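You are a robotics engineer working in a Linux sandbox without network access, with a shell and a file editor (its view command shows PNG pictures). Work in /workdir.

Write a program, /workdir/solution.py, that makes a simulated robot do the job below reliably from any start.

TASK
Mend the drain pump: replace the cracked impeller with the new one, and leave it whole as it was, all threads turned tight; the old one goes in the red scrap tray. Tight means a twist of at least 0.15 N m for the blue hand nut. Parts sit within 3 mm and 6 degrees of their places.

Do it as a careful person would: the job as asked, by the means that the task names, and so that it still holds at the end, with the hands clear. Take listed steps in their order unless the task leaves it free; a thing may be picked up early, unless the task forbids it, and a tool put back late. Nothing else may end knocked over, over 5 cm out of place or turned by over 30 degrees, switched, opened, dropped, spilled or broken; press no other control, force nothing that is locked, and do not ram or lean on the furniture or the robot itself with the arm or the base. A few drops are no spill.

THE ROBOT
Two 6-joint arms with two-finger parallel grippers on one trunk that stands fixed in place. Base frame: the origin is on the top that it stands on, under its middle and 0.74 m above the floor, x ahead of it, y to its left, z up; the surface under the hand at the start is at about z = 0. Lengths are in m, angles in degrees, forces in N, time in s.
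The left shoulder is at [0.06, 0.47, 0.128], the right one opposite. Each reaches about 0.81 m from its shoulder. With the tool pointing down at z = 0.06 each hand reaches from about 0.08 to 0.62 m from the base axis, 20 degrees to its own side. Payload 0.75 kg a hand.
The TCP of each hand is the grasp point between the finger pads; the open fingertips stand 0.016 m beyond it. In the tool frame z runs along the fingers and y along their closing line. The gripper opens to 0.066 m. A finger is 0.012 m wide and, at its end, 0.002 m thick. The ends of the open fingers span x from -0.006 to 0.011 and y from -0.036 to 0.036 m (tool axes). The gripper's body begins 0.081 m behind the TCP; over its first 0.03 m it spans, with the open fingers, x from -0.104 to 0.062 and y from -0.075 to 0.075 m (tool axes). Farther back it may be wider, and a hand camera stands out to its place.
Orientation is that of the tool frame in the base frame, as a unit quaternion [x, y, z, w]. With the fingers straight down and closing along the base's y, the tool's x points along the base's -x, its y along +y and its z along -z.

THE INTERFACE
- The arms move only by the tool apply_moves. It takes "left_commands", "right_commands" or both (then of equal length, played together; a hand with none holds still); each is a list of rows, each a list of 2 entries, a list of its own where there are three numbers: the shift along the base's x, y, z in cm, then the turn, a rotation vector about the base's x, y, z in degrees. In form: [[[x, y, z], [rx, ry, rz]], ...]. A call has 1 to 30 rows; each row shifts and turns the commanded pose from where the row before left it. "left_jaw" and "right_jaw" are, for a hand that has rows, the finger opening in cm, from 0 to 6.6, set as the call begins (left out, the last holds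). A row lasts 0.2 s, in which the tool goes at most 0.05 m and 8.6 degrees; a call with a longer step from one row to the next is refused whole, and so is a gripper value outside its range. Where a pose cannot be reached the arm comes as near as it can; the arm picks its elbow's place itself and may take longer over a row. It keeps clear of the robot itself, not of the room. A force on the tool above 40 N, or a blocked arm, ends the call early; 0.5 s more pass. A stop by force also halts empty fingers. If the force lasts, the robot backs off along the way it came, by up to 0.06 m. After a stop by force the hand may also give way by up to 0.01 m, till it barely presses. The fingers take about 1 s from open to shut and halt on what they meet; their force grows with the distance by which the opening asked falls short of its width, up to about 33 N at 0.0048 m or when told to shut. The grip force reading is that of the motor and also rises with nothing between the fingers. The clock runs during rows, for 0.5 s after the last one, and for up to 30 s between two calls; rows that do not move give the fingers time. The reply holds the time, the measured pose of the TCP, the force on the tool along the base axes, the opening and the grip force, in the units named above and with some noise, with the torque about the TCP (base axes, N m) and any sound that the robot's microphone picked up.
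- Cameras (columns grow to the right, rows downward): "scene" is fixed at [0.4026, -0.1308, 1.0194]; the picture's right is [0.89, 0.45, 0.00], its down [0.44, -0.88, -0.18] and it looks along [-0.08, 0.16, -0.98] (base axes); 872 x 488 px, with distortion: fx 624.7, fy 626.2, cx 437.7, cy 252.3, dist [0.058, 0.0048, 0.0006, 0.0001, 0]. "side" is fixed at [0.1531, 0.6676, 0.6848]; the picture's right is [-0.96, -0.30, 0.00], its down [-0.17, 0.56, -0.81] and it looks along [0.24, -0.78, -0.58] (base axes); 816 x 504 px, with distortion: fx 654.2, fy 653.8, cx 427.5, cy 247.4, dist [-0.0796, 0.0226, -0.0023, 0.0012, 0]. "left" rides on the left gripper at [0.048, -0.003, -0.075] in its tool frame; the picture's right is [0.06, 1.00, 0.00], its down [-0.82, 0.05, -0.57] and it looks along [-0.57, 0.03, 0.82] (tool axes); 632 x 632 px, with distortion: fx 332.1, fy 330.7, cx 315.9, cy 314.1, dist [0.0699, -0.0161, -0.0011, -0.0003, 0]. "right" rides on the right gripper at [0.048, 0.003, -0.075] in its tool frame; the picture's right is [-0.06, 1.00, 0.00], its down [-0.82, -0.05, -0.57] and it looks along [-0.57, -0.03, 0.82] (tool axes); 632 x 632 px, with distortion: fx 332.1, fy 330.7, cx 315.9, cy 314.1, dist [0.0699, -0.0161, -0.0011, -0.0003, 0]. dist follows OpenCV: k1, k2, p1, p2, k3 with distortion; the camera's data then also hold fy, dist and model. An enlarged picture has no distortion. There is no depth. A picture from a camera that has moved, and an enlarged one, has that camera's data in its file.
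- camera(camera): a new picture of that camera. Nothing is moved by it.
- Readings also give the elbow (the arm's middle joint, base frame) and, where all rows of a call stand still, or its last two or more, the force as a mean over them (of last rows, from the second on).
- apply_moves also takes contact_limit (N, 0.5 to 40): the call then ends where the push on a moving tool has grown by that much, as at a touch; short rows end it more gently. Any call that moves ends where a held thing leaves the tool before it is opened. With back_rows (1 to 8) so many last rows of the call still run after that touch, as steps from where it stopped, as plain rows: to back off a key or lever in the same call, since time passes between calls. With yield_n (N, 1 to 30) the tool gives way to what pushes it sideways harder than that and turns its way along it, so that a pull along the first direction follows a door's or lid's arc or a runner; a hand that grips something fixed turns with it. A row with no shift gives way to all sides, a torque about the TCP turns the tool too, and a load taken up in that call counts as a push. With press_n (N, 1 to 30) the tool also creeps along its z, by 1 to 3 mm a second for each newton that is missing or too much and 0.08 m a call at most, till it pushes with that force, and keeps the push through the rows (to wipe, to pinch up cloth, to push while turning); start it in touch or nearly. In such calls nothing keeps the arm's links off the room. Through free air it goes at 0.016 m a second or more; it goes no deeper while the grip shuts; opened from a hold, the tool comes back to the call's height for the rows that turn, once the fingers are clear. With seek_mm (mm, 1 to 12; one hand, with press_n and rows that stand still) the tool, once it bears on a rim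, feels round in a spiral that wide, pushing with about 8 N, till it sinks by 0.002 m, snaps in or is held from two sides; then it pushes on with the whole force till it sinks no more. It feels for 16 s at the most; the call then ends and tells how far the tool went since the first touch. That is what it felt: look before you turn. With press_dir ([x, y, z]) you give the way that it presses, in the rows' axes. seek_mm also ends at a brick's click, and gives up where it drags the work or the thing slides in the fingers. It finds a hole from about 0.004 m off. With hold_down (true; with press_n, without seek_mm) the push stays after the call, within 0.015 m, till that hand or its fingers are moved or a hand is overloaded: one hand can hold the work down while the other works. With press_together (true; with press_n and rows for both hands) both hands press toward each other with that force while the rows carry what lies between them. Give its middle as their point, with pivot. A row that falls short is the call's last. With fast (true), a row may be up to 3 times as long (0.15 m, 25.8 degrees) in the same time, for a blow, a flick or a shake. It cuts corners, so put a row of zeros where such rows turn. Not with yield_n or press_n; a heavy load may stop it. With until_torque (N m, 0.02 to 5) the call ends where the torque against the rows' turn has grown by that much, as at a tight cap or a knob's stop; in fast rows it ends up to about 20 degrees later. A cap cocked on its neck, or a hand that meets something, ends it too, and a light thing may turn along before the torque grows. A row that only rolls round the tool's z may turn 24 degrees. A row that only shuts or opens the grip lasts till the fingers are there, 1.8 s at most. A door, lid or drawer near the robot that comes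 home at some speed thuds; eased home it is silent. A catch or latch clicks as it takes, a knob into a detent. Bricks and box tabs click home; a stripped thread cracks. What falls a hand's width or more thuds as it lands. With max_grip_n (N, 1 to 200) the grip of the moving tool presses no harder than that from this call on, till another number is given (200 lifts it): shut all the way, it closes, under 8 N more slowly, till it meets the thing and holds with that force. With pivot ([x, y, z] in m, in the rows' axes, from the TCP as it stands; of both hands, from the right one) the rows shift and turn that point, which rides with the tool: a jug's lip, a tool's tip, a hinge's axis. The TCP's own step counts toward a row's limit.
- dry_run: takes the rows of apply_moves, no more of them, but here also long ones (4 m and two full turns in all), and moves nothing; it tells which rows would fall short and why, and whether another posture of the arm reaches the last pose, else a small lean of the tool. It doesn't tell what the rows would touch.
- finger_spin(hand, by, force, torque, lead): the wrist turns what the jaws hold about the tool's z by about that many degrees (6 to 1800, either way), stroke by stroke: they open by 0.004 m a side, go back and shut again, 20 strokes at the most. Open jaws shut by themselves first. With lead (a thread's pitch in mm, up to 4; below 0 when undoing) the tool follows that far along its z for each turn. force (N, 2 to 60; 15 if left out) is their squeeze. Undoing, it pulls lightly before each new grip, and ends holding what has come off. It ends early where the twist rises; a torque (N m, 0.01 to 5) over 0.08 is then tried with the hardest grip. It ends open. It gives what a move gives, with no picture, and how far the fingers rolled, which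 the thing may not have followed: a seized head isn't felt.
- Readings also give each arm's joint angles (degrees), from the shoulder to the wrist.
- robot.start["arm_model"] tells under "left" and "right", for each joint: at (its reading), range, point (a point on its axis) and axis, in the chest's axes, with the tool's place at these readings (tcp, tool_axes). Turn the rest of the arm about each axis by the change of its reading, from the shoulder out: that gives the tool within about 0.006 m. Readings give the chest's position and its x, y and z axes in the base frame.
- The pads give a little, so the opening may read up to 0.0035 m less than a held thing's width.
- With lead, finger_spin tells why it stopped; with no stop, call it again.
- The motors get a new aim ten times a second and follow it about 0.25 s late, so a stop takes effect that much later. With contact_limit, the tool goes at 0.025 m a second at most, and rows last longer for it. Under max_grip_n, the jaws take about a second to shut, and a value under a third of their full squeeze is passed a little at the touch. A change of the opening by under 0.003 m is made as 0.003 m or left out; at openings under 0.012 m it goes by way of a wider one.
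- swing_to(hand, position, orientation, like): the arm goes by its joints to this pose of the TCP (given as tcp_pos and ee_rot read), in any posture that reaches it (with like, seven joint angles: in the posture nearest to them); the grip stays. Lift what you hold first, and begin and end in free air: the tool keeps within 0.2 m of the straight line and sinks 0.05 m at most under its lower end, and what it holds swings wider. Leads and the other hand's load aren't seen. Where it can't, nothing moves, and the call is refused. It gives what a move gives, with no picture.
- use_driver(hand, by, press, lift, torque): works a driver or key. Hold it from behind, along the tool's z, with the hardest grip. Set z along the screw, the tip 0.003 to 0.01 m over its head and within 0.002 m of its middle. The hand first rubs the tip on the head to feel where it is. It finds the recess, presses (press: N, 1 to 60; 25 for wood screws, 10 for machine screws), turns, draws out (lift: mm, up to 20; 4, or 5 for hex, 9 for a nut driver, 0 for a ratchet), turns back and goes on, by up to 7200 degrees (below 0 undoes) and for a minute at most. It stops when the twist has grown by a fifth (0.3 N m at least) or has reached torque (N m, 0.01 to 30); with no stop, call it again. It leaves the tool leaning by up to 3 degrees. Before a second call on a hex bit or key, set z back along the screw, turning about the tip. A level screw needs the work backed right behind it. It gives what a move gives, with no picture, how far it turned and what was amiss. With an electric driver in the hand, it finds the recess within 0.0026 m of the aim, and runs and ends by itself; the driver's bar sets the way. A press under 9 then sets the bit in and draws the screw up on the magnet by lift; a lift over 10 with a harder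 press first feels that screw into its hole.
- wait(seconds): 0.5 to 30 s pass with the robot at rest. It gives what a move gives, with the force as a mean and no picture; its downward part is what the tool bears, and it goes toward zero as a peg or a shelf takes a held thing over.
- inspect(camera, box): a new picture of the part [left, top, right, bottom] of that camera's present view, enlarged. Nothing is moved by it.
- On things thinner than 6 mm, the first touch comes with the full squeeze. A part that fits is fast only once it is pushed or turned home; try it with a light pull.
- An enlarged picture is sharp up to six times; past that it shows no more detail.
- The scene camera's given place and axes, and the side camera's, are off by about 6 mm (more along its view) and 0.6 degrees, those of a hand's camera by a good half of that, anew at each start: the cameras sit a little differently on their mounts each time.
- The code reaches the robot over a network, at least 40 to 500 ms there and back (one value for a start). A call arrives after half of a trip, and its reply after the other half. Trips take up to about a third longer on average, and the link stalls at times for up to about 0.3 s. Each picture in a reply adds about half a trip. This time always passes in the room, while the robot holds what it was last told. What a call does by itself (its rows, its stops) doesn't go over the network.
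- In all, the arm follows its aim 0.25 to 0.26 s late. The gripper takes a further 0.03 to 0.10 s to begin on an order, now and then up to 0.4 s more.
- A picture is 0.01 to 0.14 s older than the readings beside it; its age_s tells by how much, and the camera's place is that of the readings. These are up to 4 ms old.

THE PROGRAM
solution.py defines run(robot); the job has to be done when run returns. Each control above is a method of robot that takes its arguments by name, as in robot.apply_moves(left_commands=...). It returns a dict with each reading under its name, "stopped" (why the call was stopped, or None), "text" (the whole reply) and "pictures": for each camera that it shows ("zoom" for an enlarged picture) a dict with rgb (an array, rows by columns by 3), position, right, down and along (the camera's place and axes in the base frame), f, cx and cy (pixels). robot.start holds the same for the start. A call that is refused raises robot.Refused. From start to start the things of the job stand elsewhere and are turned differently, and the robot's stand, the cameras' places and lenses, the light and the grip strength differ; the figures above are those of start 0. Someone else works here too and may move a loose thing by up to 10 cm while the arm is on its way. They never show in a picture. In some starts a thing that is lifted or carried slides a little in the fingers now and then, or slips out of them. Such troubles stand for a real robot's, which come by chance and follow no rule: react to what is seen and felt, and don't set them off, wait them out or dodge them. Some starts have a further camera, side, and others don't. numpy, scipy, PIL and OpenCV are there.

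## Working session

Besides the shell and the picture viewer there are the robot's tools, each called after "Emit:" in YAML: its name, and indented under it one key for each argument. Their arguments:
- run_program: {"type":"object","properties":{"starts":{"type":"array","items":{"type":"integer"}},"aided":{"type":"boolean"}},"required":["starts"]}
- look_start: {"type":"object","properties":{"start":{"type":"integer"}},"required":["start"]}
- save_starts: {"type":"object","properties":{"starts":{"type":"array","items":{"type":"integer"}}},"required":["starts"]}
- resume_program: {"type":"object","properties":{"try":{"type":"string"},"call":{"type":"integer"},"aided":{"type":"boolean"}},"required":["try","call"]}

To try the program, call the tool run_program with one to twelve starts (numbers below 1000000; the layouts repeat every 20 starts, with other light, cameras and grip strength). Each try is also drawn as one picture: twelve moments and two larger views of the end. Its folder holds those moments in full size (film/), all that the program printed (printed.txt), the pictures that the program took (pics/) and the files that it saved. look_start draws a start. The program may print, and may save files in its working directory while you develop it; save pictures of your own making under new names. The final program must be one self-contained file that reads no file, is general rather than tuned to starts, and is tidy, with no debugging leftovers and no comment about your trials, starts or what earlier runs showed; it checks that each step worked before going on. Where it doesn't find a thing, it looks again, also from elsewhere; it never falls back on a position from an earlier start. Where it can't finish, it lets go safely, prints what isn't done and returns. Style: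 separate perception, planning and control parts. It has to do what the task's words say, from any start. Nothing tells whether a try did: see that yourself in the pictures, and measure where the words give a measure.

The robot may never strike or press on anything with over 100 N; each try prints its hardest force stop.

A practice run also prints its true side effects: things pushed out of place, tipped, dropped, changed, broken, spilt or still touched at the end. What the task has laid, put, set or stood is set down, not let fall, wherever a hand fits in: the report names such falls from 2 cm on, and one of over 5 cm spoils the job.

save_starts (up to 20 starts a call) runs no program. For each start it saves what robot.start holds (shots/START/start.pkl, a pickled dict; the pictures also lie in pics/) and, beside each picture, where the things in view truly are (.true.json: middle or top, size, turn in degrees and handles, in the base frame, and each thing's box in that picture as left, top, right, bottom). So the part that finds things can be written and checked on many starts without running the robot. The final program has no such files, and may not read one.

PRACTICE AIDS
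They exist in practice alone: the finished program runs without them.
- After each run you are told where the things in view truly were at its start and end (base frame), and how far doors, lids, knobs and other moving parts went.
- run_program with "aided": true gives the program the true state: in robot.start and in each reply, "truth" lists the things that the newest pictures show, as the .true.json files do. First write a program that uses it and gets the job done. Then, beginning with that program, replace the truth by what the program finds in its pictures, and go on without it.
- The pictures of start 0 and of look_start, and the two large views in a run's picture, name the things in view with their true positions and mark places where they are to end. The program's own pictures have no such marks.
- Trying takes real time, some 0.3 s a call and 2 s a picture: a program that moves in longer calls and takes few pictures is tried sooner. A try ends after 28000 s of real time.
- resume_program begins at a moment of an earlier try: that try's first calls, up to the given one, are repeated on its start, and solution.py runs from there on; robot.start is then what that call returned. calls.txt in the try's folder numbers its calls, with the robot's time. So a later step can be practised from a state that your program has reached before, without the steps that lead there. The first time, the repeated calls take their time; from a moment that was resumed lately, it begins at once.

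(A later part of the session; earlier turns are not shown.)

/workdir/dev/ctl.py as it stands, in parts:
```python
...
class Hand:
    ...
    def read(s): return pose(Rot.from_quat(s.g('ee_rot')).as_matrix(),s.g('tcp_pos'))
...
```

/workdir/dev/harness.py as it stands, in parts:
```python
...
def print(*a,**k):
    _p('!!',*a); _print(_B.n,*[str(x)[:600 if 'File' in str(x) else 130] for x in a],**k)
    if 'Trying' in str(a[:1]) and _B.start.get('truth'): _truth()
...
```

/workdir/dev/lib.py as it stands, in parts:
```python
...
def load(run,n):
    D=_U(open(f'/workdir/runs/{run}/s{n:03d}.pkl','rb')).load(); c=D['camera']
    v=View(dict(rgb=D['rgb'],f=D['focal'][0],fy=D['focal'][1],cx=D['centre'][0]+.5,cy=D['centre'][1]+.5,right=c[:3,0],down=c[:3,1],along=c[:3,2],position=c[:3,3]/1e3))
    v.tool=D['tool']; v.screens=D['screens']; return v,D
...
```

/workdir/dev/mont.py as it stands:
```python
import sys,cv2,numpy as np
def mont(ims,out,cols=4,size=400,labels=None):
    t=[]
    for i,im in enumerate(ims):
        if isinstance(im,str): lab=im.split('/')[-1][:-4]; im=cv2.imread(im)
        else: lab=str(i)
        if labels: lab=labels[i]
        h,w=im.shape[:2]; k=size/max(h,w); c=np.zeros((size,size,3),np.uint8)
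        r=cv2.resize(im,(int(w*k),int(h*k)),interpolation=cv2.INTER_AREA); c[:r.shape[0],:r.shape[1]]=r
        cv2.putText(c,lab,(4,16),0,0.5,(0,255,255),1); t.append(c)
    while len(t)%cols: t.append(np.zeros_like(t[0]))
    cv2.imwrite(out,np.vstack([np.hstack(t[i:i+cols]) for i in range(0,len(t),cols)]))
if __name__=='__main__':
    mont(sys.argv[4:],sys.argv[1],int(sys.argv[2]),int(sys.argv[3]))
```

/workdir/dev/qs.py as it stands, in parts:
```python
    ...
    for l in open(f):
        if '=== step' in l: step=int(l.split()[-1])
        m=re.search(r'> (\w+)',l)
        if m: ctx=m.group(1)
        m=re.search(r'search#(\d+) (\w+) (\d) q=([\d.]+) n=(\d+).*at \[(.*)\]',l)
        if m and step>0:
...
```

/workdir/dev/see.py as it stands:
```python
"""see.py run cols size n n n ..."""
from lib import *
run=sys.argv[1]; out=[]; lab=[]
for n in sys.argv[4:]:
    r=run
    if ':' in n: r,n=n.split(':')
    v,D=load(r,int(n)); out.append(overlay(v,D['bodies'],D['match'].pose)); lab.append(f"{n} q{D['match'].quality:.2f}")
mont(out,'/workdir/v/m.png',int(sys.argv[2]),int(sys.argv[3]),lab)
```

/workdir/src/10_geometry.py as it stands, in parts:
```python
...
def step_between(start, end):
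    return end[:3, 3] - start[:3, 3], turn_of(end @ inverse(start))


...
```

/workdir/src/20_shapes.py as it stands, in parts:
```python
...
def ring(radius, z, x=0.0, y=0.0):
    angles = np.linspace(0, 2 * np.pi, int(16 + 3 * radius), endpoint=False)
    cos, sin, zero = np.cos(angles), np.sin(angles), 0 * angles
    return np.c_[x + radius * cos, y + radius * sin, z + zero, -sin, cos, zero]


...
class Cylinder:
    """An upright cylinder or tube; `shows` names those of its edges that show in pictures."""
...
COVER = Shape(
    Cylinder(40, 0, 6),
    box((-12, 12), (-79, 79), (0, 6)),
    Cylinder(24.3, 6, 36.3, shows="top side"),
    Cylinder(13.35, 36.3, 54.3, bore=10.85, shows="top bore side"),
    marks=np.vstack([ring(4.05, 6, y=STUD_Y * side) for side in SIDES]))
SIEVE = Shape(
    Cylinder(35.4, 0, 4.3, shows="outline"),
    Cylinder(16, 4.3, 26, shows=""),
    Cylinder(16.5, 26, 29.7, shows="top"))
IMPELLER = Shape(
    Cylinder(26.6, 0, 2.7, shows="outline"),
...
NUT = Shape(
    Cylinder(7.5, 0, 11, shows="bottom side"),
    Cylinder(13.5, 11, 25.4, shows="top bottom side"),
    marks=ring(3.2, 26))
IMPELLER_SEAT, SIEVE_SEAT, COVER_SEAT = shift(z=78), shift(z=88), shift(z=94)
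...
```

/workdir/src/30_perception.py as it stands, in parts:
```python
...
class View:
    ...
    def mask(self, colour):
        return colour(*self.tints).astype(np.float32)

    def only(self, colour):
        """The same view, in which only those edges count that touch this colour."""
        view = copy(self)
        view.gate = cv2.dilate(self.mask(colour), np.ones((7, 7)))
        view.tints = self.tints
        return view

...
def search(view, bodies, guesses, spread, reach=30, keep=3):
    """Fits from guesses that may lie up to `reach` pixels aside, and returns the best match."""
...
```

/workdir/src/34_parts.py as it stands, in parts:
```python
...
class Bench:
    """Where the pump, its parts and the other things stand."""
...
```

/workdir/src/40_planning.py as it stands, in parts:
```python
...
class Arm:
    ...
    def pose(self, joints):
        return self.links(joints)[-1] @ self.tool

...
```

```bash
cd /workdir; python3 dev/see.py 025_start4 4 480 42 38 45 025_start9:43 025_start1:83 025_start4:73 025_start1:33 025_start9:48; cat > dev/t34.py <<'EOF'
from lib import *
ims=[]
for r,n in ((4,42),(4,45),(9,43),(0,34),(1,36),(1,83),(4,73),(1,33)):
    v,D=load(f'025_start{r}',n); red,blue,light=v.tints
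    ims.append(np.dstack([np.clip((blue-red+.1)*400,0,255),np.clip((light+1.5)*120,0,255),255*v.mask(is_white if n not in(83,73,33) else is_grey if n!=33 else is_brown)]).astype(np.uint8))
    ims[-1]=np.vstack([np.hstack([ims[-1][...,0],ims[-1][...,1]]),np.hstack([ims[-1][...,2],ims[-1][...,2]*0])])
cv2.imwrite('/workdir/v/n.png',cv2.resize(np.vstack([np.hstack(ims[:4]),np.hstack(ims[4:])]),(1920,960)))
EOF
cd dev; python3 t34.py
```

```text
(no output)
```

View /workdir/v/m.png

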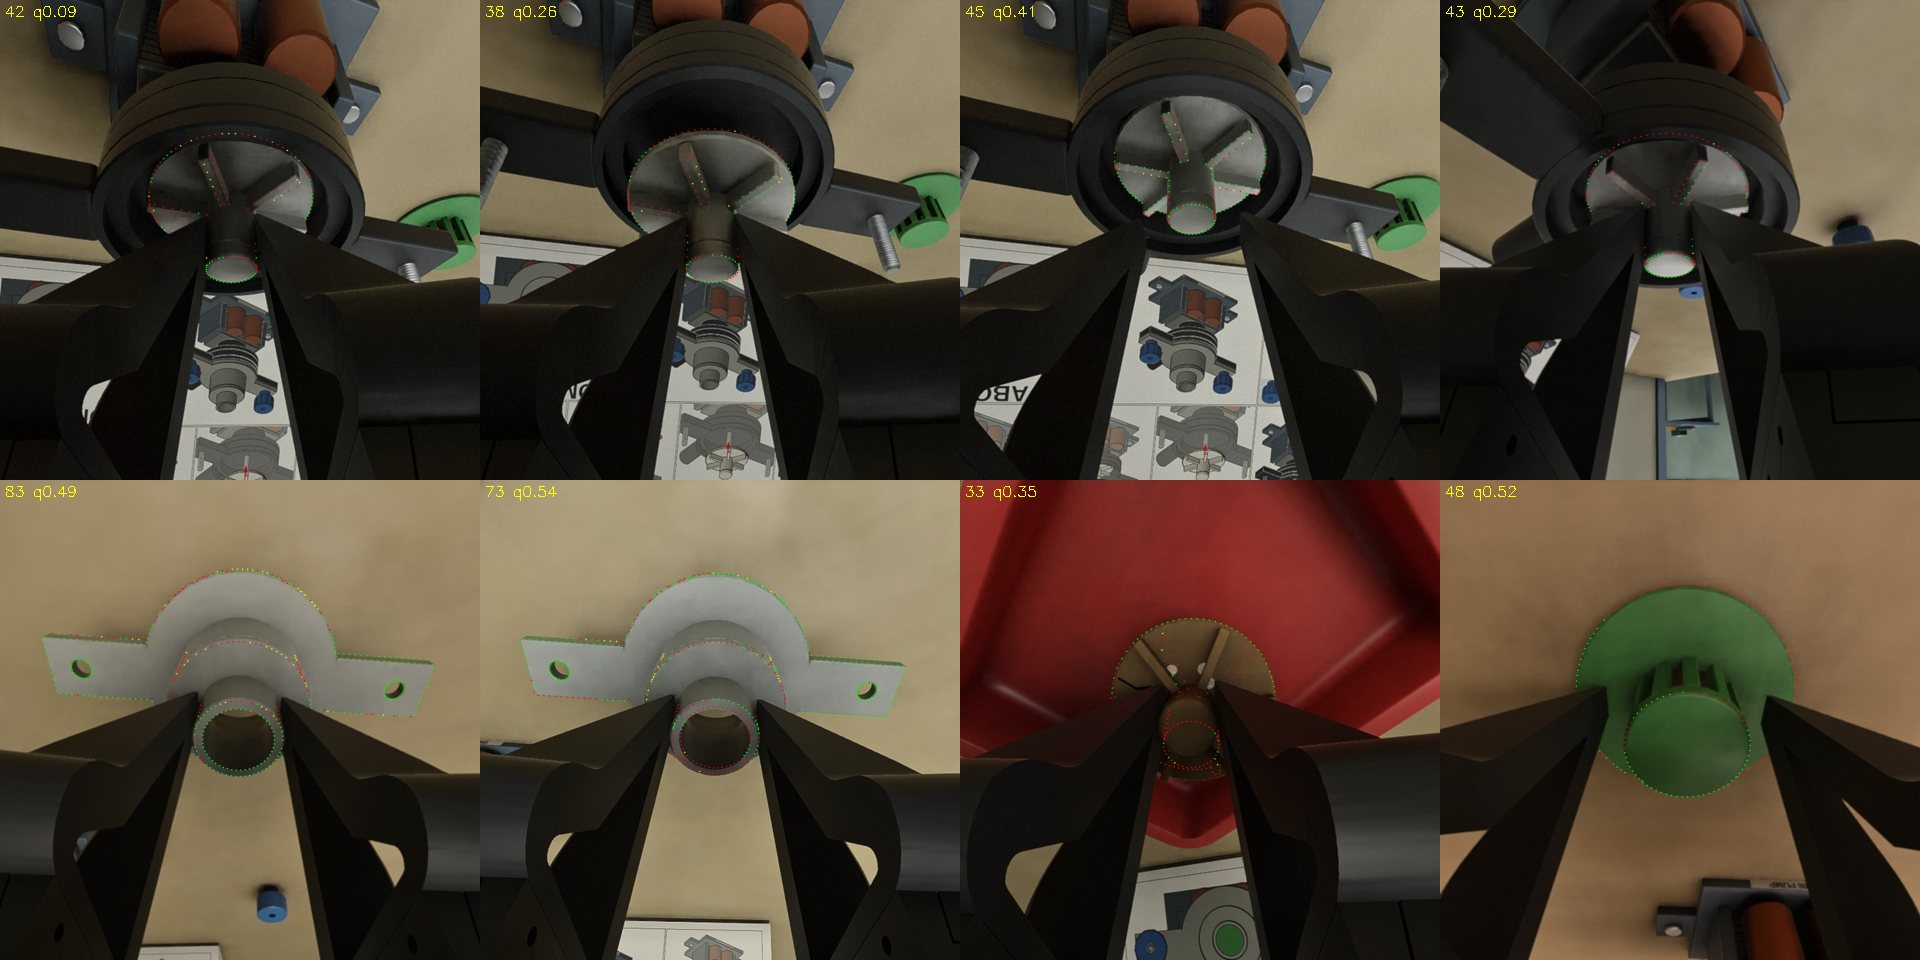

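```bash
cd /workdir; python3 - <<'EOF'
p='src/20_shapes.py'; s=open(p).read()
s=s.replace('''    Cylinder(7.5, 0, 11, shows="bottom side"),
    Cylinder(13.5, 11, 25.4, shows="top bottom side"),
    marks=ring(3.2, 26))''','''    Cylinder(7.5, 0, 10.6, shows="bottom side"),
    Cylinder(13.93, 10.6, 25.7, shows="top bottom side"),
    marks=ring(3.24, 26.2))''')
open(p,'w').write(s)
EOF
cd dev; cat > cases.py <<'EOF'
from lib import *; import re,collections
def cases(pat):
    for f in sorted(glob.glob(f'/workdir/runs/{pat}/log.txt')):
        step=0; ctx=''
        for l in open(f):
            if '=== step' in l: step=int(l.split()[-1])
            m=re.search(r'search#(\d+) (\w+) (\d) q=([\d.]+) n=(\d+).*at \[(.*)\]',l)
            if m and step>0:
                at=[float(x) for x in m.group(6).split()]; nm=m.group(2)
                if nm=='IMPELLER': nm+='_old' if step==5 else '_new'
                kind='held' if np.hypot(*at[:2])<20 else 'pump' if at[2]>60 else 'table'
                yield f.split('/')[-2],int(m.group(1)),nm,kind
B=Bench(); PART=dict(NUT=B.nuts[0],COVER=B.cover,SIEVE=B.sieve,IMPELLER_old=B.old_impeller,IMPELLER_new=B.new_impeller)
def report(Q):
    for k,v in sorted(Q.items()):
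        v.sort(); q=[x[0] for x in v]; print(*k,len(v),np.percentile(q,[10,50,90]).round(2),' '.join(f'{x[0]:.2f}@{x[1]}' for x in v[:6]))
EOF
cat > t35.py <<'EOF'
from cases import *
from multiprocessing import Pool
def one(c):
    run,n,nm,kind=c; v,D=load(run,n); part=PART[nm]
    a=search(v.only(part.colour),D['bodies'],D['guesses'],D['spread'],D['reach'],D['keep'])
    b=search(v,D['bodies'],D['guesses'],D['spread'],D['reach'],D['keep'])
    d=step_between(a.pose,b.pose); return c,a.quality,b.quality,np.linalg.norm(d[0]),np.linalg.norm(d[1][:2]),b.pose[:3,3]
C=[c for c in cases('025_start*') if c[2]!='PUMP']
Q=collections.defaultdict(list)
for c,a,b,d,r,p in Pool(2).map(one,C):
    Q[c[2],c[3]].append((b,c[0][9:]+f':{c[1]}'))
    if d>1.2 or r>1.5: print(c,f'{a:.2f} {b:.2f} d={d:.1f} r={r:.1f}')
report(Q)
EOF
time OMP_NUM_THREADS=1 python3 t35.py
```

```text
('025_start0', 11, 'NUT', 'table') 0.79 0.93 d=2.4 r=0.8
('025_start0', 30, 'IMPELLER_old', 'held') 0.63 0.69 d=0.9 r=3.5
('025_start0', 40, 'IMPELLER_new', 'table') 0.47 0.68 d=1.4 r=0.0
('025_start0', 43, 'IMPELLER_new', 'table') 0.39 0.80 d=2.0 r=0.5
('025_start0', 46, 'IMPELLER_new', 'table') 0.39 0.72 d=1.2 r=0.3
('025_start1', 33, 'IMPELLER_old', 'held') 0.35 0.32 d=2.2 r=0.6
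('025_start1', 48, 'IMPELLER_new', 'held') 0.41 0.87 d=1.6 r=3.0
('025_start1', 77, 'SIEVE', 'held') 0.78 0.88 d=0.9 r=2.7
('025_start10', 93, 'COVER', 'table') 0.56 0.70 d=0.5 r=4.9
('025_start10', 101, 'COVER', 'held') 0.48 0.50 d=4.4 r=0.3
('025_start10', 104, 'COVER', 'pump') 0.55 0.63 d=2.7 r=1.5
('025_start3', 59, 'SIEVE', 'held') 0.79 0.84 d=1.2 r=3.5
('025_start4', 36, 'IMPELLER_new', 'held') 0.29 0.80 d=1.0 r=2.4
('025_start4', 38, 'IMPELLER_new', 'held') 0.26 0.79 d=0.4 r=2.9
('025_start4', 40, 'IMPELLER_new', 'held') 0.28 0.78 d=2.3 r=1.7
('025_start4', 61, 'SIEVE', 'held') 0.79 0.76 d=1.4 r=0.4
('025_start4', 82, 'NUT', 'table') 0.74 0.96 d=3.3 r=0.8
('025_start5', 42, 'IMPELLER_new', 'held') 0.72 0.85 d=0.8 r=3.2
('025_start5', 44, 'IMPELLER_new', 'held') 0.63 0.86 d=1.1 r=3.1
('025_start9', 10, 'NUT', 'held') 0.80 0.82 d=0.5 r=1.6
('025_start9', 54, 'SIEVE', 'held') 0.70 0.67 d=0.5 r=1.8
('025_start9', 71, 'NUT', 'held') 0.73 0.78 d=0.4 r=1.6
('025_start9', 74, 'NUT', 'held') 0.78 0.81 d=0.5 r=1.7
('025_start9', 76, 'NUT', 'held') 0.77 0.81 d=0.5 r=1.7
('025_start9', 78, 'NUT', 'held') 0.74 0.82 d=0.5 r=1.5
('025_start9', 92, 'NUT', 'pump') 0.81 0.87 d=0.8 r=2.2
('025_start9', 112, 'NUT', 'pump') 0.77 0.78 d=1.3 r=1.5
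('025_start9', 127, 'NUT', 'pump') 0.83 0.84 d=1.0 r=2.2
COVER held 43 [0.52 0.8  0.86] 0.37@10:94 0.40@10:99 0.41@10:97 0.41@10:95 0.50@10:101 0.61@9:60
COVER pump 6 [0.66 0.76 0.81] 0.63@10:104 0.70@9:68 0.73@1:91 0.79@4:81 0.81@5:75 0.81@3:73
COVER table 20 [0.73 0.78 0.82] 0.70@10:93 0.72@9:58 0.73@9:21 0.75@7:35 0.75@1:23 0.76@1:82
IMPELLER_new held 27 [0.73 0.81 0.86] 0.62@9:43 0.68@4:35 0.69@4:42 0.76@9:36 0.76@9:39 0.77@1:44
IMPELLER_new pump 6 [0.83 0.87 0.9 ] 0.81@4:45 0.84@9:46 0.87@1:51 0.88@5:47 0.89@3:43 0.91@10:44
IMPELLER_new table 36 [0.72 0.8  0.9 ] 0.68@4:34 0.68@0:40 0.72@0:46 0.72@0:35 0.72@0:41 0.74@1:40
IMPELLER_old held 14 [0.59 0.71 0.77] 0.32@1:33 0.55@1:32 0.68@5:34 0.68@0:29 0.68@9:31 0.69@0:30
IMPELLER_old table 7 [0.77 0.8  0.84] 0.76@10:32 0.78@9:32 0.78@0:31 0.80@5:35 0.82@4:31 0.83@1:34
NUT held 86 [0.8  0.9  0.94] 0.76@9:14 0.77@9:9 0.77@9:118 0.78@4:14 0.78@9:71 0.78@9:120
NUT pump 45 [0.86 0.91 0.96] 0.78@9:112 0.84@9:127 0.85@1:118 0.85@9:138 0.86@9:86 0.86@9:105
NUT table 30 [0.87 0.92 0.94] 0.83@9:70 0.83@9:114 0.85@7:30 0.88@9:16 0.88@5:77 0.89@9:11
SIEVE held 78 [0.82 0.89 0.94] 0.67@9:54 0.76@4:61 0.77@4:67 0.77@1:57 0.79@1:59 0.80@4:53
SIEVE pump 6 [0.81 0.89 0.97] 0.78@9:57 0.84@5:60 0.86@1:80 0.92@4:70 0.95@3:62 0.99@10:91
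SIEVE table 22 [0.8  0.92 0.96] 0.44@5:49 0.52@9:48 0.79@3:45 0.83@5:51 0.84@1:52 0.84@1:28
real	0m59.652s
user	1m50.711s
sys	0m3.302s
```

```bash
cd /workdir; ls; ls src dev; wc -l src/*; nproc; cat src/10_geometry.py src/20_shapes.py
```

```text
dev
pics
runs
shots
solution.py
src
start0
v
dev:
Ts.pkl
__pycache__
build.py
cases.py
ctl.py
e_screw.py
e_torque.py
fit.py
harness.py
ins.py
kin.py
lay.py
lib.py
models.py
mont.py
plot.py
qs.py
see.py
t1.py
t10.py
t11.py
t2.py
t20.py
t21.py
t22.py
t3.py
t30.py
t31.py
t32.py
t33.py
t34.py
t35.py
t4.py
t5.py
t6.py
t7.py
t8.py
t9.py

src:
10_geometry.py
20_shapes.py
30_perception.py
32_finding.py
34_parts.py
40_planning.py
50_control.py
60_job.py
   97 src/10_geometry.py
  211 src/20_shapes.py
  158 src/30_perception.py
   92 src/32_finding.py
  111 src/34_parts.py
  157 src/40_planning.py
  201 src/50_control.py
  320 src/60_job.py
 1347 total
2
"""Mend the drain pump.

The two hand nuts, the cover and the sieve are taken off and set down, the cracked impeller goes
into the scrap tray, the new one goes on the shaft, and the pump is closed again.

Lengths are in millimetres and angles in degrees. A pose is a 4 x 4 matrix, in the robot's base
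frame unless its name says otherwise.
"""
from copy import copy
from dataclasses import dataclass
from functools import cached_property
from itertools import accumulate, product
from typing import Callable

import cv2
import numpy as np
from scipy.spatial import ConvexHull
from scipy.spatial.transform import Rotation


# ======================================================================================
# Geometry
# ======================================================================================

DOWN = np.diag([-1.0, 1.0, -1.0, 1.0])  # the tool with its fingers pointing down


def shift(x=0.0, y=0.0, z=0.0):
    pose = np.eye(4)
    pose[:3, 3] = x, y, z
    return pose


def turn(x=0.0, y=0.0, z=0.0):
    pose = np.eye(4)
    pose[:3, :3] = Rotation.from_rotvec([x, y, z], degrees=True).as_matrix()
    return pose


def turn_of(pose):
    """The rotation vector of a pose."""
    return Rotation.from_matrix(pose[:3, :3]).as_rotvec(degrees=True)


def from_axes(axes, position):
    pose = shift(*position)
    left, _, right = np.linalg.svd(np.transpose(axes))
    pose[:3, :3] = left @ right
    return pose


def inverse(pose):
    return np.linalg.inv(pose)


def transform(pose, points):
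    return points @ pose[:3, :3].T + pose[:3, 3]


def placed(pose, position):
    """The same orientation at another position."""
    return shift(*(position - pose[:3, 3])) @ pose


def stepped(pose, move, rotation):
    """A pose turned about its own origin and shifted, both along the base's axes."""
    return placed(turn(*rotation) @ pose, pose[:3, 3] + move)


def step_between(start, end):
    return end[:3, 3] - start[:3, 3], turn_of(end @ inverse(start))


def heading(pose):
    """How far a pose is turned about the vertical, leaving its tilt aside."""
    return np.degrees(np.arctan2(pose[1, 0] - pose[0, 1], pose[0, 0] + pose[1, 1]))


def tilt(pose):
    return np.degrees(np.arccos(np.clip(pose[2, 2], -1, 1)))


def levelled(pose):
    return shift(*pose[:3, 3]) @ turn(z=heading(pose))


def wrap(angle, period=360):
    return (angle + period / 2) % period - period / 2


def apart(first, second):
    """The horizontal distance between two poses."""
    return np.linalg.norm(first[:2, 3] - second[:2, 3])


def unit(vectors):
    return vectors / (np.linalg.norm(vectors, axis=-1, keepdims=True) + 1e-12)
# ======================================================================================
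# Shapes of the pump, its parts and the gripper
# ======================================================================================

NO_EDGES = np.zeros((0, 6))  # an edge sample is a point followed by the edge's direction there


def ring(radius, z, x=0.0, y=0.0):
    angles = np.linspace(0, 2 * np.pi, int(16 + 3 * radius), endpoint=False)
    cos, sin, zero = np.cos(angles), np.sin(angles), 0 * angles
    return np.c_[x + radius * cos, y + radius * sin, z + zero, -sin, cos, zero]


def line(start, end, spacing=2.5):
    start, run = np.array(start, float), np.subtract(end, start)
    count = max(2, int(np.linalg.norm(run) / spacing))
    shares = (np.arange(count)[:, None] + 0.5) / count
    return np.c_[start + shares * run, np.tile(unit(run), (count, 1))]


def moved_edges(pose, edges):
    return np.c_[transform(pose, edges[:, :3]), edges[:, 3:] @ pose[:3, :3].T]


class Cylinder:
    """An upright cylinder or tube; `shows` names those of its edges that show in pictures."""

    def __init__(self, radius, bottom, top, x=0.0, y=0.0, bore=0.0, shows="top bottom side"):
        self.radius, self.bottom, self.top, self.bore = radius, bottom, top, bore
        self.middle, self.shows = np.array([x, y], float), shows.split()
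        self.rings = {"top": ring(radius, top, x, y), "bottom": ring(radius, bottom, x, y),
                      "bore": ring(bore, top, x, y)}
        self.edges = np.vstack([NO_EDGES] + [self.rings.get(name, NO_EDGES) for name in self.shows])
        self.corners = np.vstack([self.rings["top"], self.rings["bottom"]])[::3, :3]

    def silhouette(self, eye):
        """The edges that depend on where the eye is."""
        offset = eye[:2] - self.middle
        distance, edges = np.linalg.norm(offset), [NO_EDGES]
        if "outline" in self.shows:
            facing = (self.rings["top"][:, :2] - self.middle) @ offset > self.radius ** 2
            edges += [self.rings["bottom"][facing], self.rings["top"][~facing]]
        if "side" in self.shows and distance > 1.1 * self.radius:
            angles = np.arctan2(offset[1], offset[0]) + np.array([-1, 1]) * np.arccos(self.radius / distance)
            feet = self.middle + self.radius * np.c_[np.cos(angles), np.sin(angles)]
            edges += [line((*foot, self.bottom), (*foot, self.top)) for foot in feet]
        return np.vstack(edges)

    def distance(self, points):
        aside = np.linalg.norm(points[:, :2] - self.middle, axis=1) - self.radius
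        return np.maximum(aside, np.maximum(points[:, 2] - self.top, self.bottom - points[:, 2]))

    def covers(self, points):
        radius = np.linalg.norm(points[:, :2] - self.middle, axis=1)
        in_wall = (radius < self.radius - 0.3) & ((radius > self.bore + 0.3) | (self.bore == 0))
        return in_wall & (points[:, 2] > self.bottom - 0.1) & (points[:, 2] < self.top + 0.1)

    def hides(self, eye, points, growth):
        rays, offset = points - eye + 1e-9, eye[:2] - self.middle
        square, mixed = (rays[:, :2] ** 2).sum(1), rays[:, :2] @ offset

        def crossings(radius):
            root = np.sqrt(np.maximum(mixed ** 2 - square * (offset @ offset - radius ** 2), 0))
            return (-mixed - root) / square, (-mixed + root) / square

        levels = (np.array([[self.bottom - growth], [self.top + growth]]) - eye[2]) / rays[:, 2]
        enter, leave = crossings(self.radius + growth)
        enter, leave = np.maximum(enter, levels.min(0)).clip(0), np.minimum(leave, levels.max(0)).clip(None, 1)
        if not self.bore:
            return enter < leave
        into_bore, out_of_bore = crossings(self.bore - growth)
        return (enter < leave) & ((into_bore > enter) | (out_of_bore < leave))


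class Hull:
    """A convex solid, given by its corners."""

    def __init__(self, corners, edges=NO_EDGES):
        self.corners, self.edges = np.array(corners, float), edges
        self.faces = np.unique(ConvexHull(self.corners).equations.round(6), axis=0)

    def silhouette(self, eye):
        return NO_EDGES

    def distance(self, points):
        return (points @ self.faces[:, :3].T + self.faces[:, 3]).max(1)

    def covers(self, points):
        slack = np.where(np.abs(self.faces[:, 2]) > 0.9, 0.1, -0.3)
        return (points @ self.faces[:, :3].T + self.faces[:, 3] < slack).all(1)

    def hides(self, eye, points, growth):
        rates = (points - eye) @ self.faces[:, :3].T + 1e-9
        shares = (growth - self.faces[:, :3] @ eye - self.faces[:, 3]) / rates
        return np.where(rates < 0, shares, 0).max(1) < np.where(rates > 0, shares, 1).min(1).clip(None, 1)


def box(xs, ys, zs, shows="top bottom", angle=0.0):
    corners = [(xs[0], ys[0]), (xs[1], ys[0]), (xs[1], ys[1]), (xs[0], ys[1])]
    levels = [{"bottom": zs[0], "top": zs[1]}[name] for name in shows.split()]
    edges = [line((*corners[k - 1], z), (*corners[k], z)) for k in range(4) for z in levels]
    pose = turn(z=angle)
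    return Hull(transform(pose, np.array(list(product(xs, ys, zs)), float)),
                moved_edges(pose, np.vstack([NO_EDGES] + edges)))


class Shape:
    """A rigid body made of solids, with further edges (`marks`) on its surface."""

    def __init__(self, *solids, marks=NO_EDGES):
        self.solids = solids
        edges = np.vstack([NO_EDGES] + [solid.edges for solid in solids])
        for solid in solids:
            edges = edges[~solid.covers(edges[:, :3])]
        self.edges = np.vstack([edges, marks])
        self.corners = np.vstack([marks[:, :3]] + [solid.corners for solid in solids])

    def outline(self, eye):
        return np.vstack([self.edges] + [solid.silhouette(eye) for solid in self.solids])

    def distance(self, points):
        return min(solid.distance(points).min() for solid in self.solids)

    def hides(self, eye, points, growth):
        hidden = np.zeros(len(points), bool)
        for solid in self.solids:
            hidden |= solid.hides(eye, points, growth)
        return hidden


# The pump's frame lies on the table under the shaft, with the studs along y and the outlet along x.
# A part's frame lies in the middle of its underside.
STUD_Y = 66.0
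SIDES = (1, -1)
PUMP = Shape(
    Cylinder(40, 88, 94, bore=36.5, shows="top bore side"),
    Cylinder(40, 72, 88, bore=31, shows="bottom bore side"),
    Cylinder(39, 72, 78, shows=""),
    Cylinder(3, 78, 97.1, shows="side"),
    Cylinder(1.85, 97.1, 98.3, shows="top"),
    box((-40, 40), (-50, 50), (0, 5.5)),
    box((-11.6, 11.6), (-72.2, 72.2), (0, 5)),
    box((-21, 24), (-41, 41), (5, 52), shows=""),
    box((39, 72), (-23, -6), (72, 90), shows=""),
    *[solid for side in SIDES for solid in (
        box((-12, 12), (38.5 * side, 79 * side), (86.1, 92.7)),
        Cylinder(3, 92.7, 117.1, y=STUD_Y * side, shows="side"),
        Cylinder(1.95, 117.1, 118.3, y=STUD_Y * side, shows="top"),
        Cylinder(4.5, 5, 8.8, y=62 * side, shows="top"),
        Cylinder(11.5, 5, 46, x=-28, y=16 * side, shows="top"))])
COVER = Shape(
    Cylinder(40, 0, 6),
    box((-12, 12), (-79, 79), (0, 6)),
    Cylinder(24.3, 6, 36.3, shows="top side"),
    Cylinder(13.35, 36.3, 54.3, bore=10.85, shows="top bore side"),
    marks=np.vstack([ring(4.05, 6, y=STUD_Y * side) for side in SIDES]))
SIEVE = Shape(
    Cylinder(35.4, 0, 4.3, shows="outline"),
    Cylinder(16, 4.3, 26, shows=""),
    Cylinder(16.5, 26, 29.7, shows="top"))
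IMPELLER = Shape(
    Cylinder(26.6, 0, 2.7, shows="outline"),
    Cylinder(7.5, 2.7, 26.5, shows="top side"),
    *[box((7, 25.8), (-1.33, 1.33), (2.7, 8.3), shows="top", angle=angle) for angle in range(30, 360, 60)])
NUT = Shape(
    Cylinder(7.5, 0, 10.6, shows="bottom side"),
    Cylinder(13.93, 10.6, 25.7, shows="top bottom side"),
    marks=ring(3.24, 26.2))
IMPELLER_SEAT, SIEVE_SEAT, COVER_SEAT = shift(z=78), shift(z=88), shift(z=94)
NUT_SEATS = [shift(y=STUD_Y * side, z=100) for side in SIDES]
CLOSED_PUMP = [(PUMP, np.eye(4)), (COVER, COVER_SEAT), *[(NUT, seat) for seat in NUT_SEATS]]
TRAY = Shape(*[wall for side in SIDES for wall in (
    box((65 * side, 70 * side), (-60, 60), (0, 35)), box((-70, 70), (55 * side, 60 * side), (0, 35)))])
TRAY_FLOOR = 3.0
TRUNK = (Shape(Cylinder(60, 0, 60, shows=""), Cylinder(35, 60, 600, shows="")), shift(x=-30))
FULL_OPENING = 66.0


def easel(width):
    """The leaflet's stand, with its front edge along y."""
    profile = [(-8, 0), (200, 0), (200, 275), (85, 275)]
    return Shape(Hull([(x, side * width / 2, z) for x, z in profile for side in SIDES]))


def fingers(opening):
    """Both fingers in the tool's frame, as what hides a part of the hand camera's view."""
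    blade = [(8.7, 0, 15.6), (8.7, 2, 15.6), (-1.1, 0, 15.6), (-1.1, 2, 15.6),
             (20, 5.5, -40), (20, 26, -40), (-28, 7.5, -58), (-28, 30, -58), (20, 7.5, -58)]
    root = [(x, y, z) for x, z in ((20, -40), (27, -46), (30, -54), (27, -64), (-20, -64), (-20, -50))
            for y in (7, 40)]
    return Shape(*[Hull([(x, side * (opening / 2 + y), z) for x, y, z in corners])
                   for side in SIDES for corners in (blade, root)])


def finger_edges(opening):
    """Those edges of the fingers that stand out against the table."""
    edges = [((8.7, -0.06, 15.6), (-1.1, -0.06, 15.6)), ((-1.1, -0.06, 15.6), (-16.3, 4.17, -25.7)),
             ((8.7, 1.92, 15.6), (15.9, 17.85, -20.7))]
    return Shape(marks=np.vstack([
        line(*[(x, side * (opening / 2 + y), z) for x, y, z in ends], spacing=1)[1:-1]
        for side in SIDES for ends in edges]))


def gripper_points(opening):
    """Points on the underside of the gripper, in the tool's frame, for keeping it clear of things."""
    finger_rings = [(-8, 11, 11, -4), (-17, 17, 19, -22), (-28, 30, 40, -46)]
    on_fingers = [(x, side * (opening / 2 + y), z) for back, front, width, z in finger_rings
                  for side, x, y in product(SIDES, np.linspace(back, front, 5), np.linspace(0, width, 4))]
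    on_camera = product((35, 50, 65), (-15, 0, 15), (-60,))
    on_body = product(np.linspace(-104, 62, 13), np.linspace(-75, 75, 12), (-81,))
    return np.array([*on_fingers, *on_camera, *on_body], float)
```

```bash
cd /workdir; cat src/30_perception.py src/32_finding.py
```

```text
# ======================================================================================
# Perception: fitting shapes to the edges in a picture
# ======================================================================================

BEIGE = (0.09, -0.22, 5.0)  # the table's usual tints


class View:
    """An undistorted picture, with the pose of its camera and the bodies (`screens`) known to stand in it."""

    def __init__(self, picture):
        self.rgb = np.asarray(picture["rgb"], np.float32)
        self.size = np.array(self.rgb.shape[1::-1])
        self.focal = np.array([picture["f"], picture.get("fy", picture["f"])], float)
        self.centre = np.array([picture["cx"], picture["cy"]]) - 0.5
        self.camera = from_axes([picture["right"], picture["down"], picture["along"]],
                                1000 * np.array(picture["position"]))
        self.tones = cv2.GaussianBlur(24 * np.sqrt(self.rgb + 8), (0, 0), 0.8)
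        self.screens, self.gate = [], np.ones(self.rgb.shape[:2], np.float32)

    @cached_property
    def tints(self):
        """How much redder, bluer and lighter than the table each pixel is, as logarithms."""
        logs = np.log(cv2.GaussianBlur(self.rgb, (0, 0), 1) + 4)
        tints = np.dstack([logs[..., 0] - logs[..., 1], logs[..., 2] - logs[..., 1], logs.mean(2)])
        table = tints[(np.abs(tints - BEIGE) < (0.22, 0.2, 1.2)).all(2) & (tints[..., 1] < tints[..., 0] - 0.15)]
        return np.moveaxis(tints - np.median(np.vstack([table[::7], BEIGE]), 0), 2, 0)

    def mask(self, colour):
        return colour(*self.tints).astype(np.float32)

    def only(self, colour):
        """The same view, in which only those edges count that touch this colour."""
        view = copy(self)
        view.gate = cv2.dilate(self.mask(colour), np.ones((7, 7)))
        view.tints = self.tints
        return view

    def behind(self, *bodies):
        """The same view, with further bodies standing in it."""
        view = copy(self)
        view.screens = [*self.screens, *bodies]
        return view

    def pixels(self, points):
        local = transform(inverse(self.camera), points)
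        return local[:, :2] / np.maximum(local[:, 2:], 0.1) * self.focal + self.centre

    def project(self, edges):
        """Where edge samples lie in the picture, and the normals across them."""
        pixels = self.pixels(edges[:, :3])
        along = unit(self.pixels(edges[:, :3] + 0.1 * edges[:, 3:]) - pixels)
        return pixels, np.c_[-along[:, 1], along[:, 0]]

    def contains(self, pixels, border=3):
        return ((pixels > border) & (pixels < self.size - 1 - border)).all(-1)

    def nearest_edges(self, pixels, normals, reach):
        """For each pixel the offset along its normal to the likeliest edge, and that edge's weight."""
        offsets = np.arange(-reach - 2, reach + 2.1, 0.5)
        profiles = 0
        for aside in (-1.5, 1.5, 0):
            middles = pixels + aside * np.c_[normals[:, 1], -normals[:, 0]]
            spots = (middles[:, None] + offsets[:, None] * normals[:, None]).astype(np.float32)
            profiles += cv2.remap(self.tones, spots, None, cv2.INTER_CUBIC, borderMode=cv2.BORDER_REPLICATE) / 3
        slopes = np.linalg.norm(profiles[:, 2:] - profiles[:, :-2], axis=2)
        before, here, after, offsets = slopes[:, :-2], slopes[:, 1:-1], slopes[:, 2:], offsets[2:-2]
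        allowed = cv2.remap(self.gate, spots, None, cv2.INTER_NEAREST)[:, 2:-2]
        peaks = allowed * (here > before) * (here >= after) * (here > 3)
        scores = peaks * np.sqrt(np.minimum(here, 40)) * np.exp(-0.5 * (offsets / (0.6 * reach)) ** 2)
        best = np.arange(len(pixels)), scores.argmax(1)
        refinement = 0.25 * (before - after)[best] / np.minimum((before - 2 * here + after)[best], -1e-6)
        found = scores[best] > 0
        return found * (offsets[best[1]] + refinement), found * np.minimum(here[best] / 15, 1)

    def edge_directions(self):
        """At half size: the doubled angle of each pixel's gradient, as a vector that fades where it is faint."""
        small = cv2.resize(self.tones, None, fx=0.5, fy=0.5, interpolation=cv2.INTER_AREA)
        small = cv2.GaussianBlur(small, (0, 0), 1.2)
        across, down = cv2.Sobel(small, -1, 1, 0) / 8, cv2.Sobel(small, -1, 0, 1) / 8
        xx, xy, yy = (across * across).sum(2), (across * down).sum(2), (down * down).sum(2)
        return np.stack([xx - yy, 2 * xy]) / (xx + yy + 30) * cv2.resize(self.gate, xx.shape[::-1])


@dataclass
class Match:
    """A fitted pose, with the share of the shape's visible edge samples that lie on edges of the picture."""
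    pose: np.ndarray
    quality: float
    samples: int


def visible_edges(view, bodies, pose):
    """The edge samples of `bodies` (shapes and their poses within `pose`) that nothing hides."""
    eye = view.camera[:3, 3]
    edges = np.vstack([moved_edges(place, shape.outline(transform(inverse(pose @ place), eye)))
                       for shape, place in bodies])
    points = transform(pose, edges[:, :3])
    seen = ((points - eye) @ view.camera[:3, 2] > 20) & view.contains(view.pixels(points))
    screens = [(shape, pose @ place, -0.1) for shape, place in bodies] + [(*body, 0.6) for body in view.screens]
    for shape, place, growth in screens:
        into_shape = inverse(place)
        seen[seen] = ~shape.hides(transform(into_shape, eye), transform(into_shape, points[seen]), growth)
    return edges[seen]


def fit(view, bodies, guess, spread, reaches=(12, 8, 5, 3, 2, 2)):
    """Slides the bodies' edges onto those in the picture.

    `spread` tells how far the guess may be off: three shifts and three turns, along the base's axes.
    """
    pose, stiffness = guess, np.diag(1 / np.square(spread, dtype=float))
    for reach in reaches:
        edges = visible_edges(view, bodies, pose)
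        if len(edges) < 20:
            return Match(guess, 0.0, 0)
        pixels, normals = view.project(moved_edges(pose, edges))
        offsets, weights = view.nearest_edges(pixels, normals, reach)
        targets = pixels + offsets[:, None] * normals
        for _ in range(4):
            points = transform(pose, edges[:, :3])
            pixels, depths = view.pixels(points), transform(inverse(view.camera), points)[:, 2:]
            misses = ((targets - pixels) * normals).sum(1)
            by_shift = np.c_[normals * view.focal, ((view.centre - pixels) * normals).sum(1)] / depths
            by_shift = by_shift @ view.camera[:3, :3].T
            slopes = np.c_[by_shift, np.radians(np.cross(points - pose[:3, 3], by_shift))]
            trust = weights / (1 + (misses / (0.2 * reach)) ** 2) ** 2
            step = np.linalg.solve(slopes.T @ (trust[:, None] * slopes) + stiffness,
                                   slopes.T @ (trust * misses) - stiffness @ np.hstack(step_between(guess, pose)))
            pose = stepped(pose, step[:3], step[3:])
    return Match(pose, float(np.mean(weights * (np.abs(misses) < 1.2))), len(edges))


def search(view, bodies, guesses, spread, reach=30, keep=3):
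    """Fits from guesses that may lie up to `reach` pixels aside, and returns the best match."""
    span = reach // 2
    directions = np.pad(view.edge_directions(), ((0, 0), (span, span), (span, span)))
    windows = np.lib.stride_tricks.sliding_window_view(directions, (2 * span + 1, 2 * span + 1), (1, 2))
    starts = []
    for guess in guesses:
        edges = moved_edges(guess, visible_edges(view, bodies, guess))
        edges = edges[::1 + len(edges) // 300]
        if len(edges) < 20:
            continue
        pixels, normals = view.project(edges)
        columns, rows = np.round(pixels / 2).astype(int).T
        doubled = np.array([normals[:, 0] ** 2 - normals[:, 1] ** 2, 2 * normals.prod(1)], np.float32)
        scores = np.einsum("an,anij->ij", doubled, windows[:, rows, columns]) / len(edges)
        aside = 2 * (np.array(np.unravel_index(scores.argmax(), scores.shape))[::-1] - span)
        depth = transform(inverse(view.camera), edges[:, :3])[:, 2].mean()
        starts.append((scores.max(), shift(*view.camera[:3, :2] @ (aside / view.focal * depth)) @ guess))
    starts.sort(key=lambda start: -start[0])
    matches = [fit(view, bodies, start, spread) for _, start in starts[:keep]]
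    return max(matches, key=lambda match: match.quality, default=Match(guesses[0], 0.0, 0))


def alone(shape):
    return [(shape, np.eye(4))]
# ======================================================================================
# Perception: finding things by their colour
# ======================================================================================

GRID_STEP = 2.0
GRID = np.stack(np.meshgrid(np.arange(-60, 760, GRID_STEP), np.arange(-600, 600, GRID_STEP), 0.0, indexing="ij"), -1)[:, :, 0]


def is_table(red, blue, light):
    return (np.abs(blue - red) < 0.15) & (np.abs(red) < 0.1) & (light > -0.7)


def is_blue(red, blue, light):
    return (blue - red > 0.5) & (blue > 0.25) & (light > -1.3)


def is_green(red, blue, light):
    return (red < -0.25) & (blue < 0.15) & (light > -1.5)


def is_red(red, blue, light):
    return (red > 0.25) & (blue > 0) & (light > -1.8)


def is_brown(red, blue, light):
    return (red > 0.07) & (blue < 0.03) & (light > -2)


def is_grey(red, blue, light):
    return (blue - red > 0.15) & (blue - red < 0.5) & (light > -0.5)


def is_white(red, blue, light):
    return (blue - red > 0.12) & (blue - red < 0.5) & (light > -0.05)


def from_above(view, colour, height=0.0):
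    """Where a colour shows on a level plane, as a map on the GRID."""
    pixels = view.pixels((GRID + (0, 0, height)).reshape(-1, 3)).reshape(*GRID.shape[:2], 2)
    return cv2.remap(view.mask(colour), pixels.astype(np.float32), None, cv2.INTER_LINEAR)


def mean_within(plan, radius, inner=0.0):
    """The mean of a map over a disc, or over a ring, round each of its cells."""
    offsets = GRID_STEP * np.arange(-int(radius / GRID_STEP), int(radius / GRID_STEP) + 1)
    distances = np.hypot(*np.meshgrid(offsets, offsets))
    kernel = ((distances <= radius) & (distances >= inner)).astype(np.float32)
    return cv2.filter2D(plan, -1, kernel / kernel.sum(), borderType=cv2.BORDER_CONSTANT)


def patches(view, colour, radius, height, count=6):
    """The places of round patches of a colour on a level plane, the clearest first."""
    plan = from_above(view, colour, height)
    scores, places = mean_within(plan, radius) - mean_within(plan, radius + 14, radius + 4), []
    while len(places) < count and scores.max() > 0.25:
        place = GRID[np.unravel_index(scores.argmax(), scores.shape)]
        places.append(shift(*place))
        scores[np.linalg.norm(GRID - place, axis=2) < 1.5 * radius] = 0
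    return places


def find_pump(view):
    """Matches for the closed pump at grey patches as large as its cover, the best first."""
    matches = []
    for place in patches(view, is_grey, 38, 108, count=4):
        guesses = [place @ turn(z=angle) for angle in range(0, 360, 10)]
        matches.append(search(view, CLOSED_PUMP, guesses, (10, 10, 3, 0.3, 0.3, 6), reach=12, keep=5))
    return sorted(matches, key=lambda match: -match.quality)


def find_tray(view):
    """The tray's pose, from the largest red patch, or None."""
    plan = (from_above(view, is_red, 28) > 0.5).astype(np.uint8)
    outlines = cv2.findContours(plan, cv2.RETR_EXTERNAL, cv2.CHAIN_APPROX_SIMPLE)[0]
    outline = max(outlines, key=cv2.contourArea, default=None)
    if outline is None or cv2.contourArea(outline) * GRID_STEP ** 2 < 8000:
        return None
    (column, row), (width, height), angle = cv2.minAreaRect(outline)
    return shift(*GRID[round(row), round(column)]) @ turn(z=90 * (width > height) - angle)


def find_leaflet(view):
    """The leaflet as a body, from the nearest long line at which the table gives way to paper, or None."""
    paper, table = from_above(view, is_white) > 0.5, from_above(view, is_table) > 0.5
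    front = paper & ~np.roll(paper, 2, 0) & np.roll(table, 6, 0) & (GRID[..., 0] > 300)
    lines = cv2.HoughLinesP(front.astype(np.uint8), 1, np.pi / 360, 60, minLineLength=100, maxLineGap=30)
    if lines is None:
        return None
    ends = [GRID[[line[1], line[3]], [line[0], line[2]]] for line in lines.reshape(-1, 4)]
    start, end = min(ends, key=lambda pair: pair[:, 0].mean() - 0.3 * np.ptp(pair[:, 1]))
    angle = wrap(np.degrees(np.arctan2(*(end - start)[1::-1])) + 90, 180)
    return easel(np.linalg.norm(end - start) + 50), shift(*(start + end) / 2) @ turn(z=angle)
```

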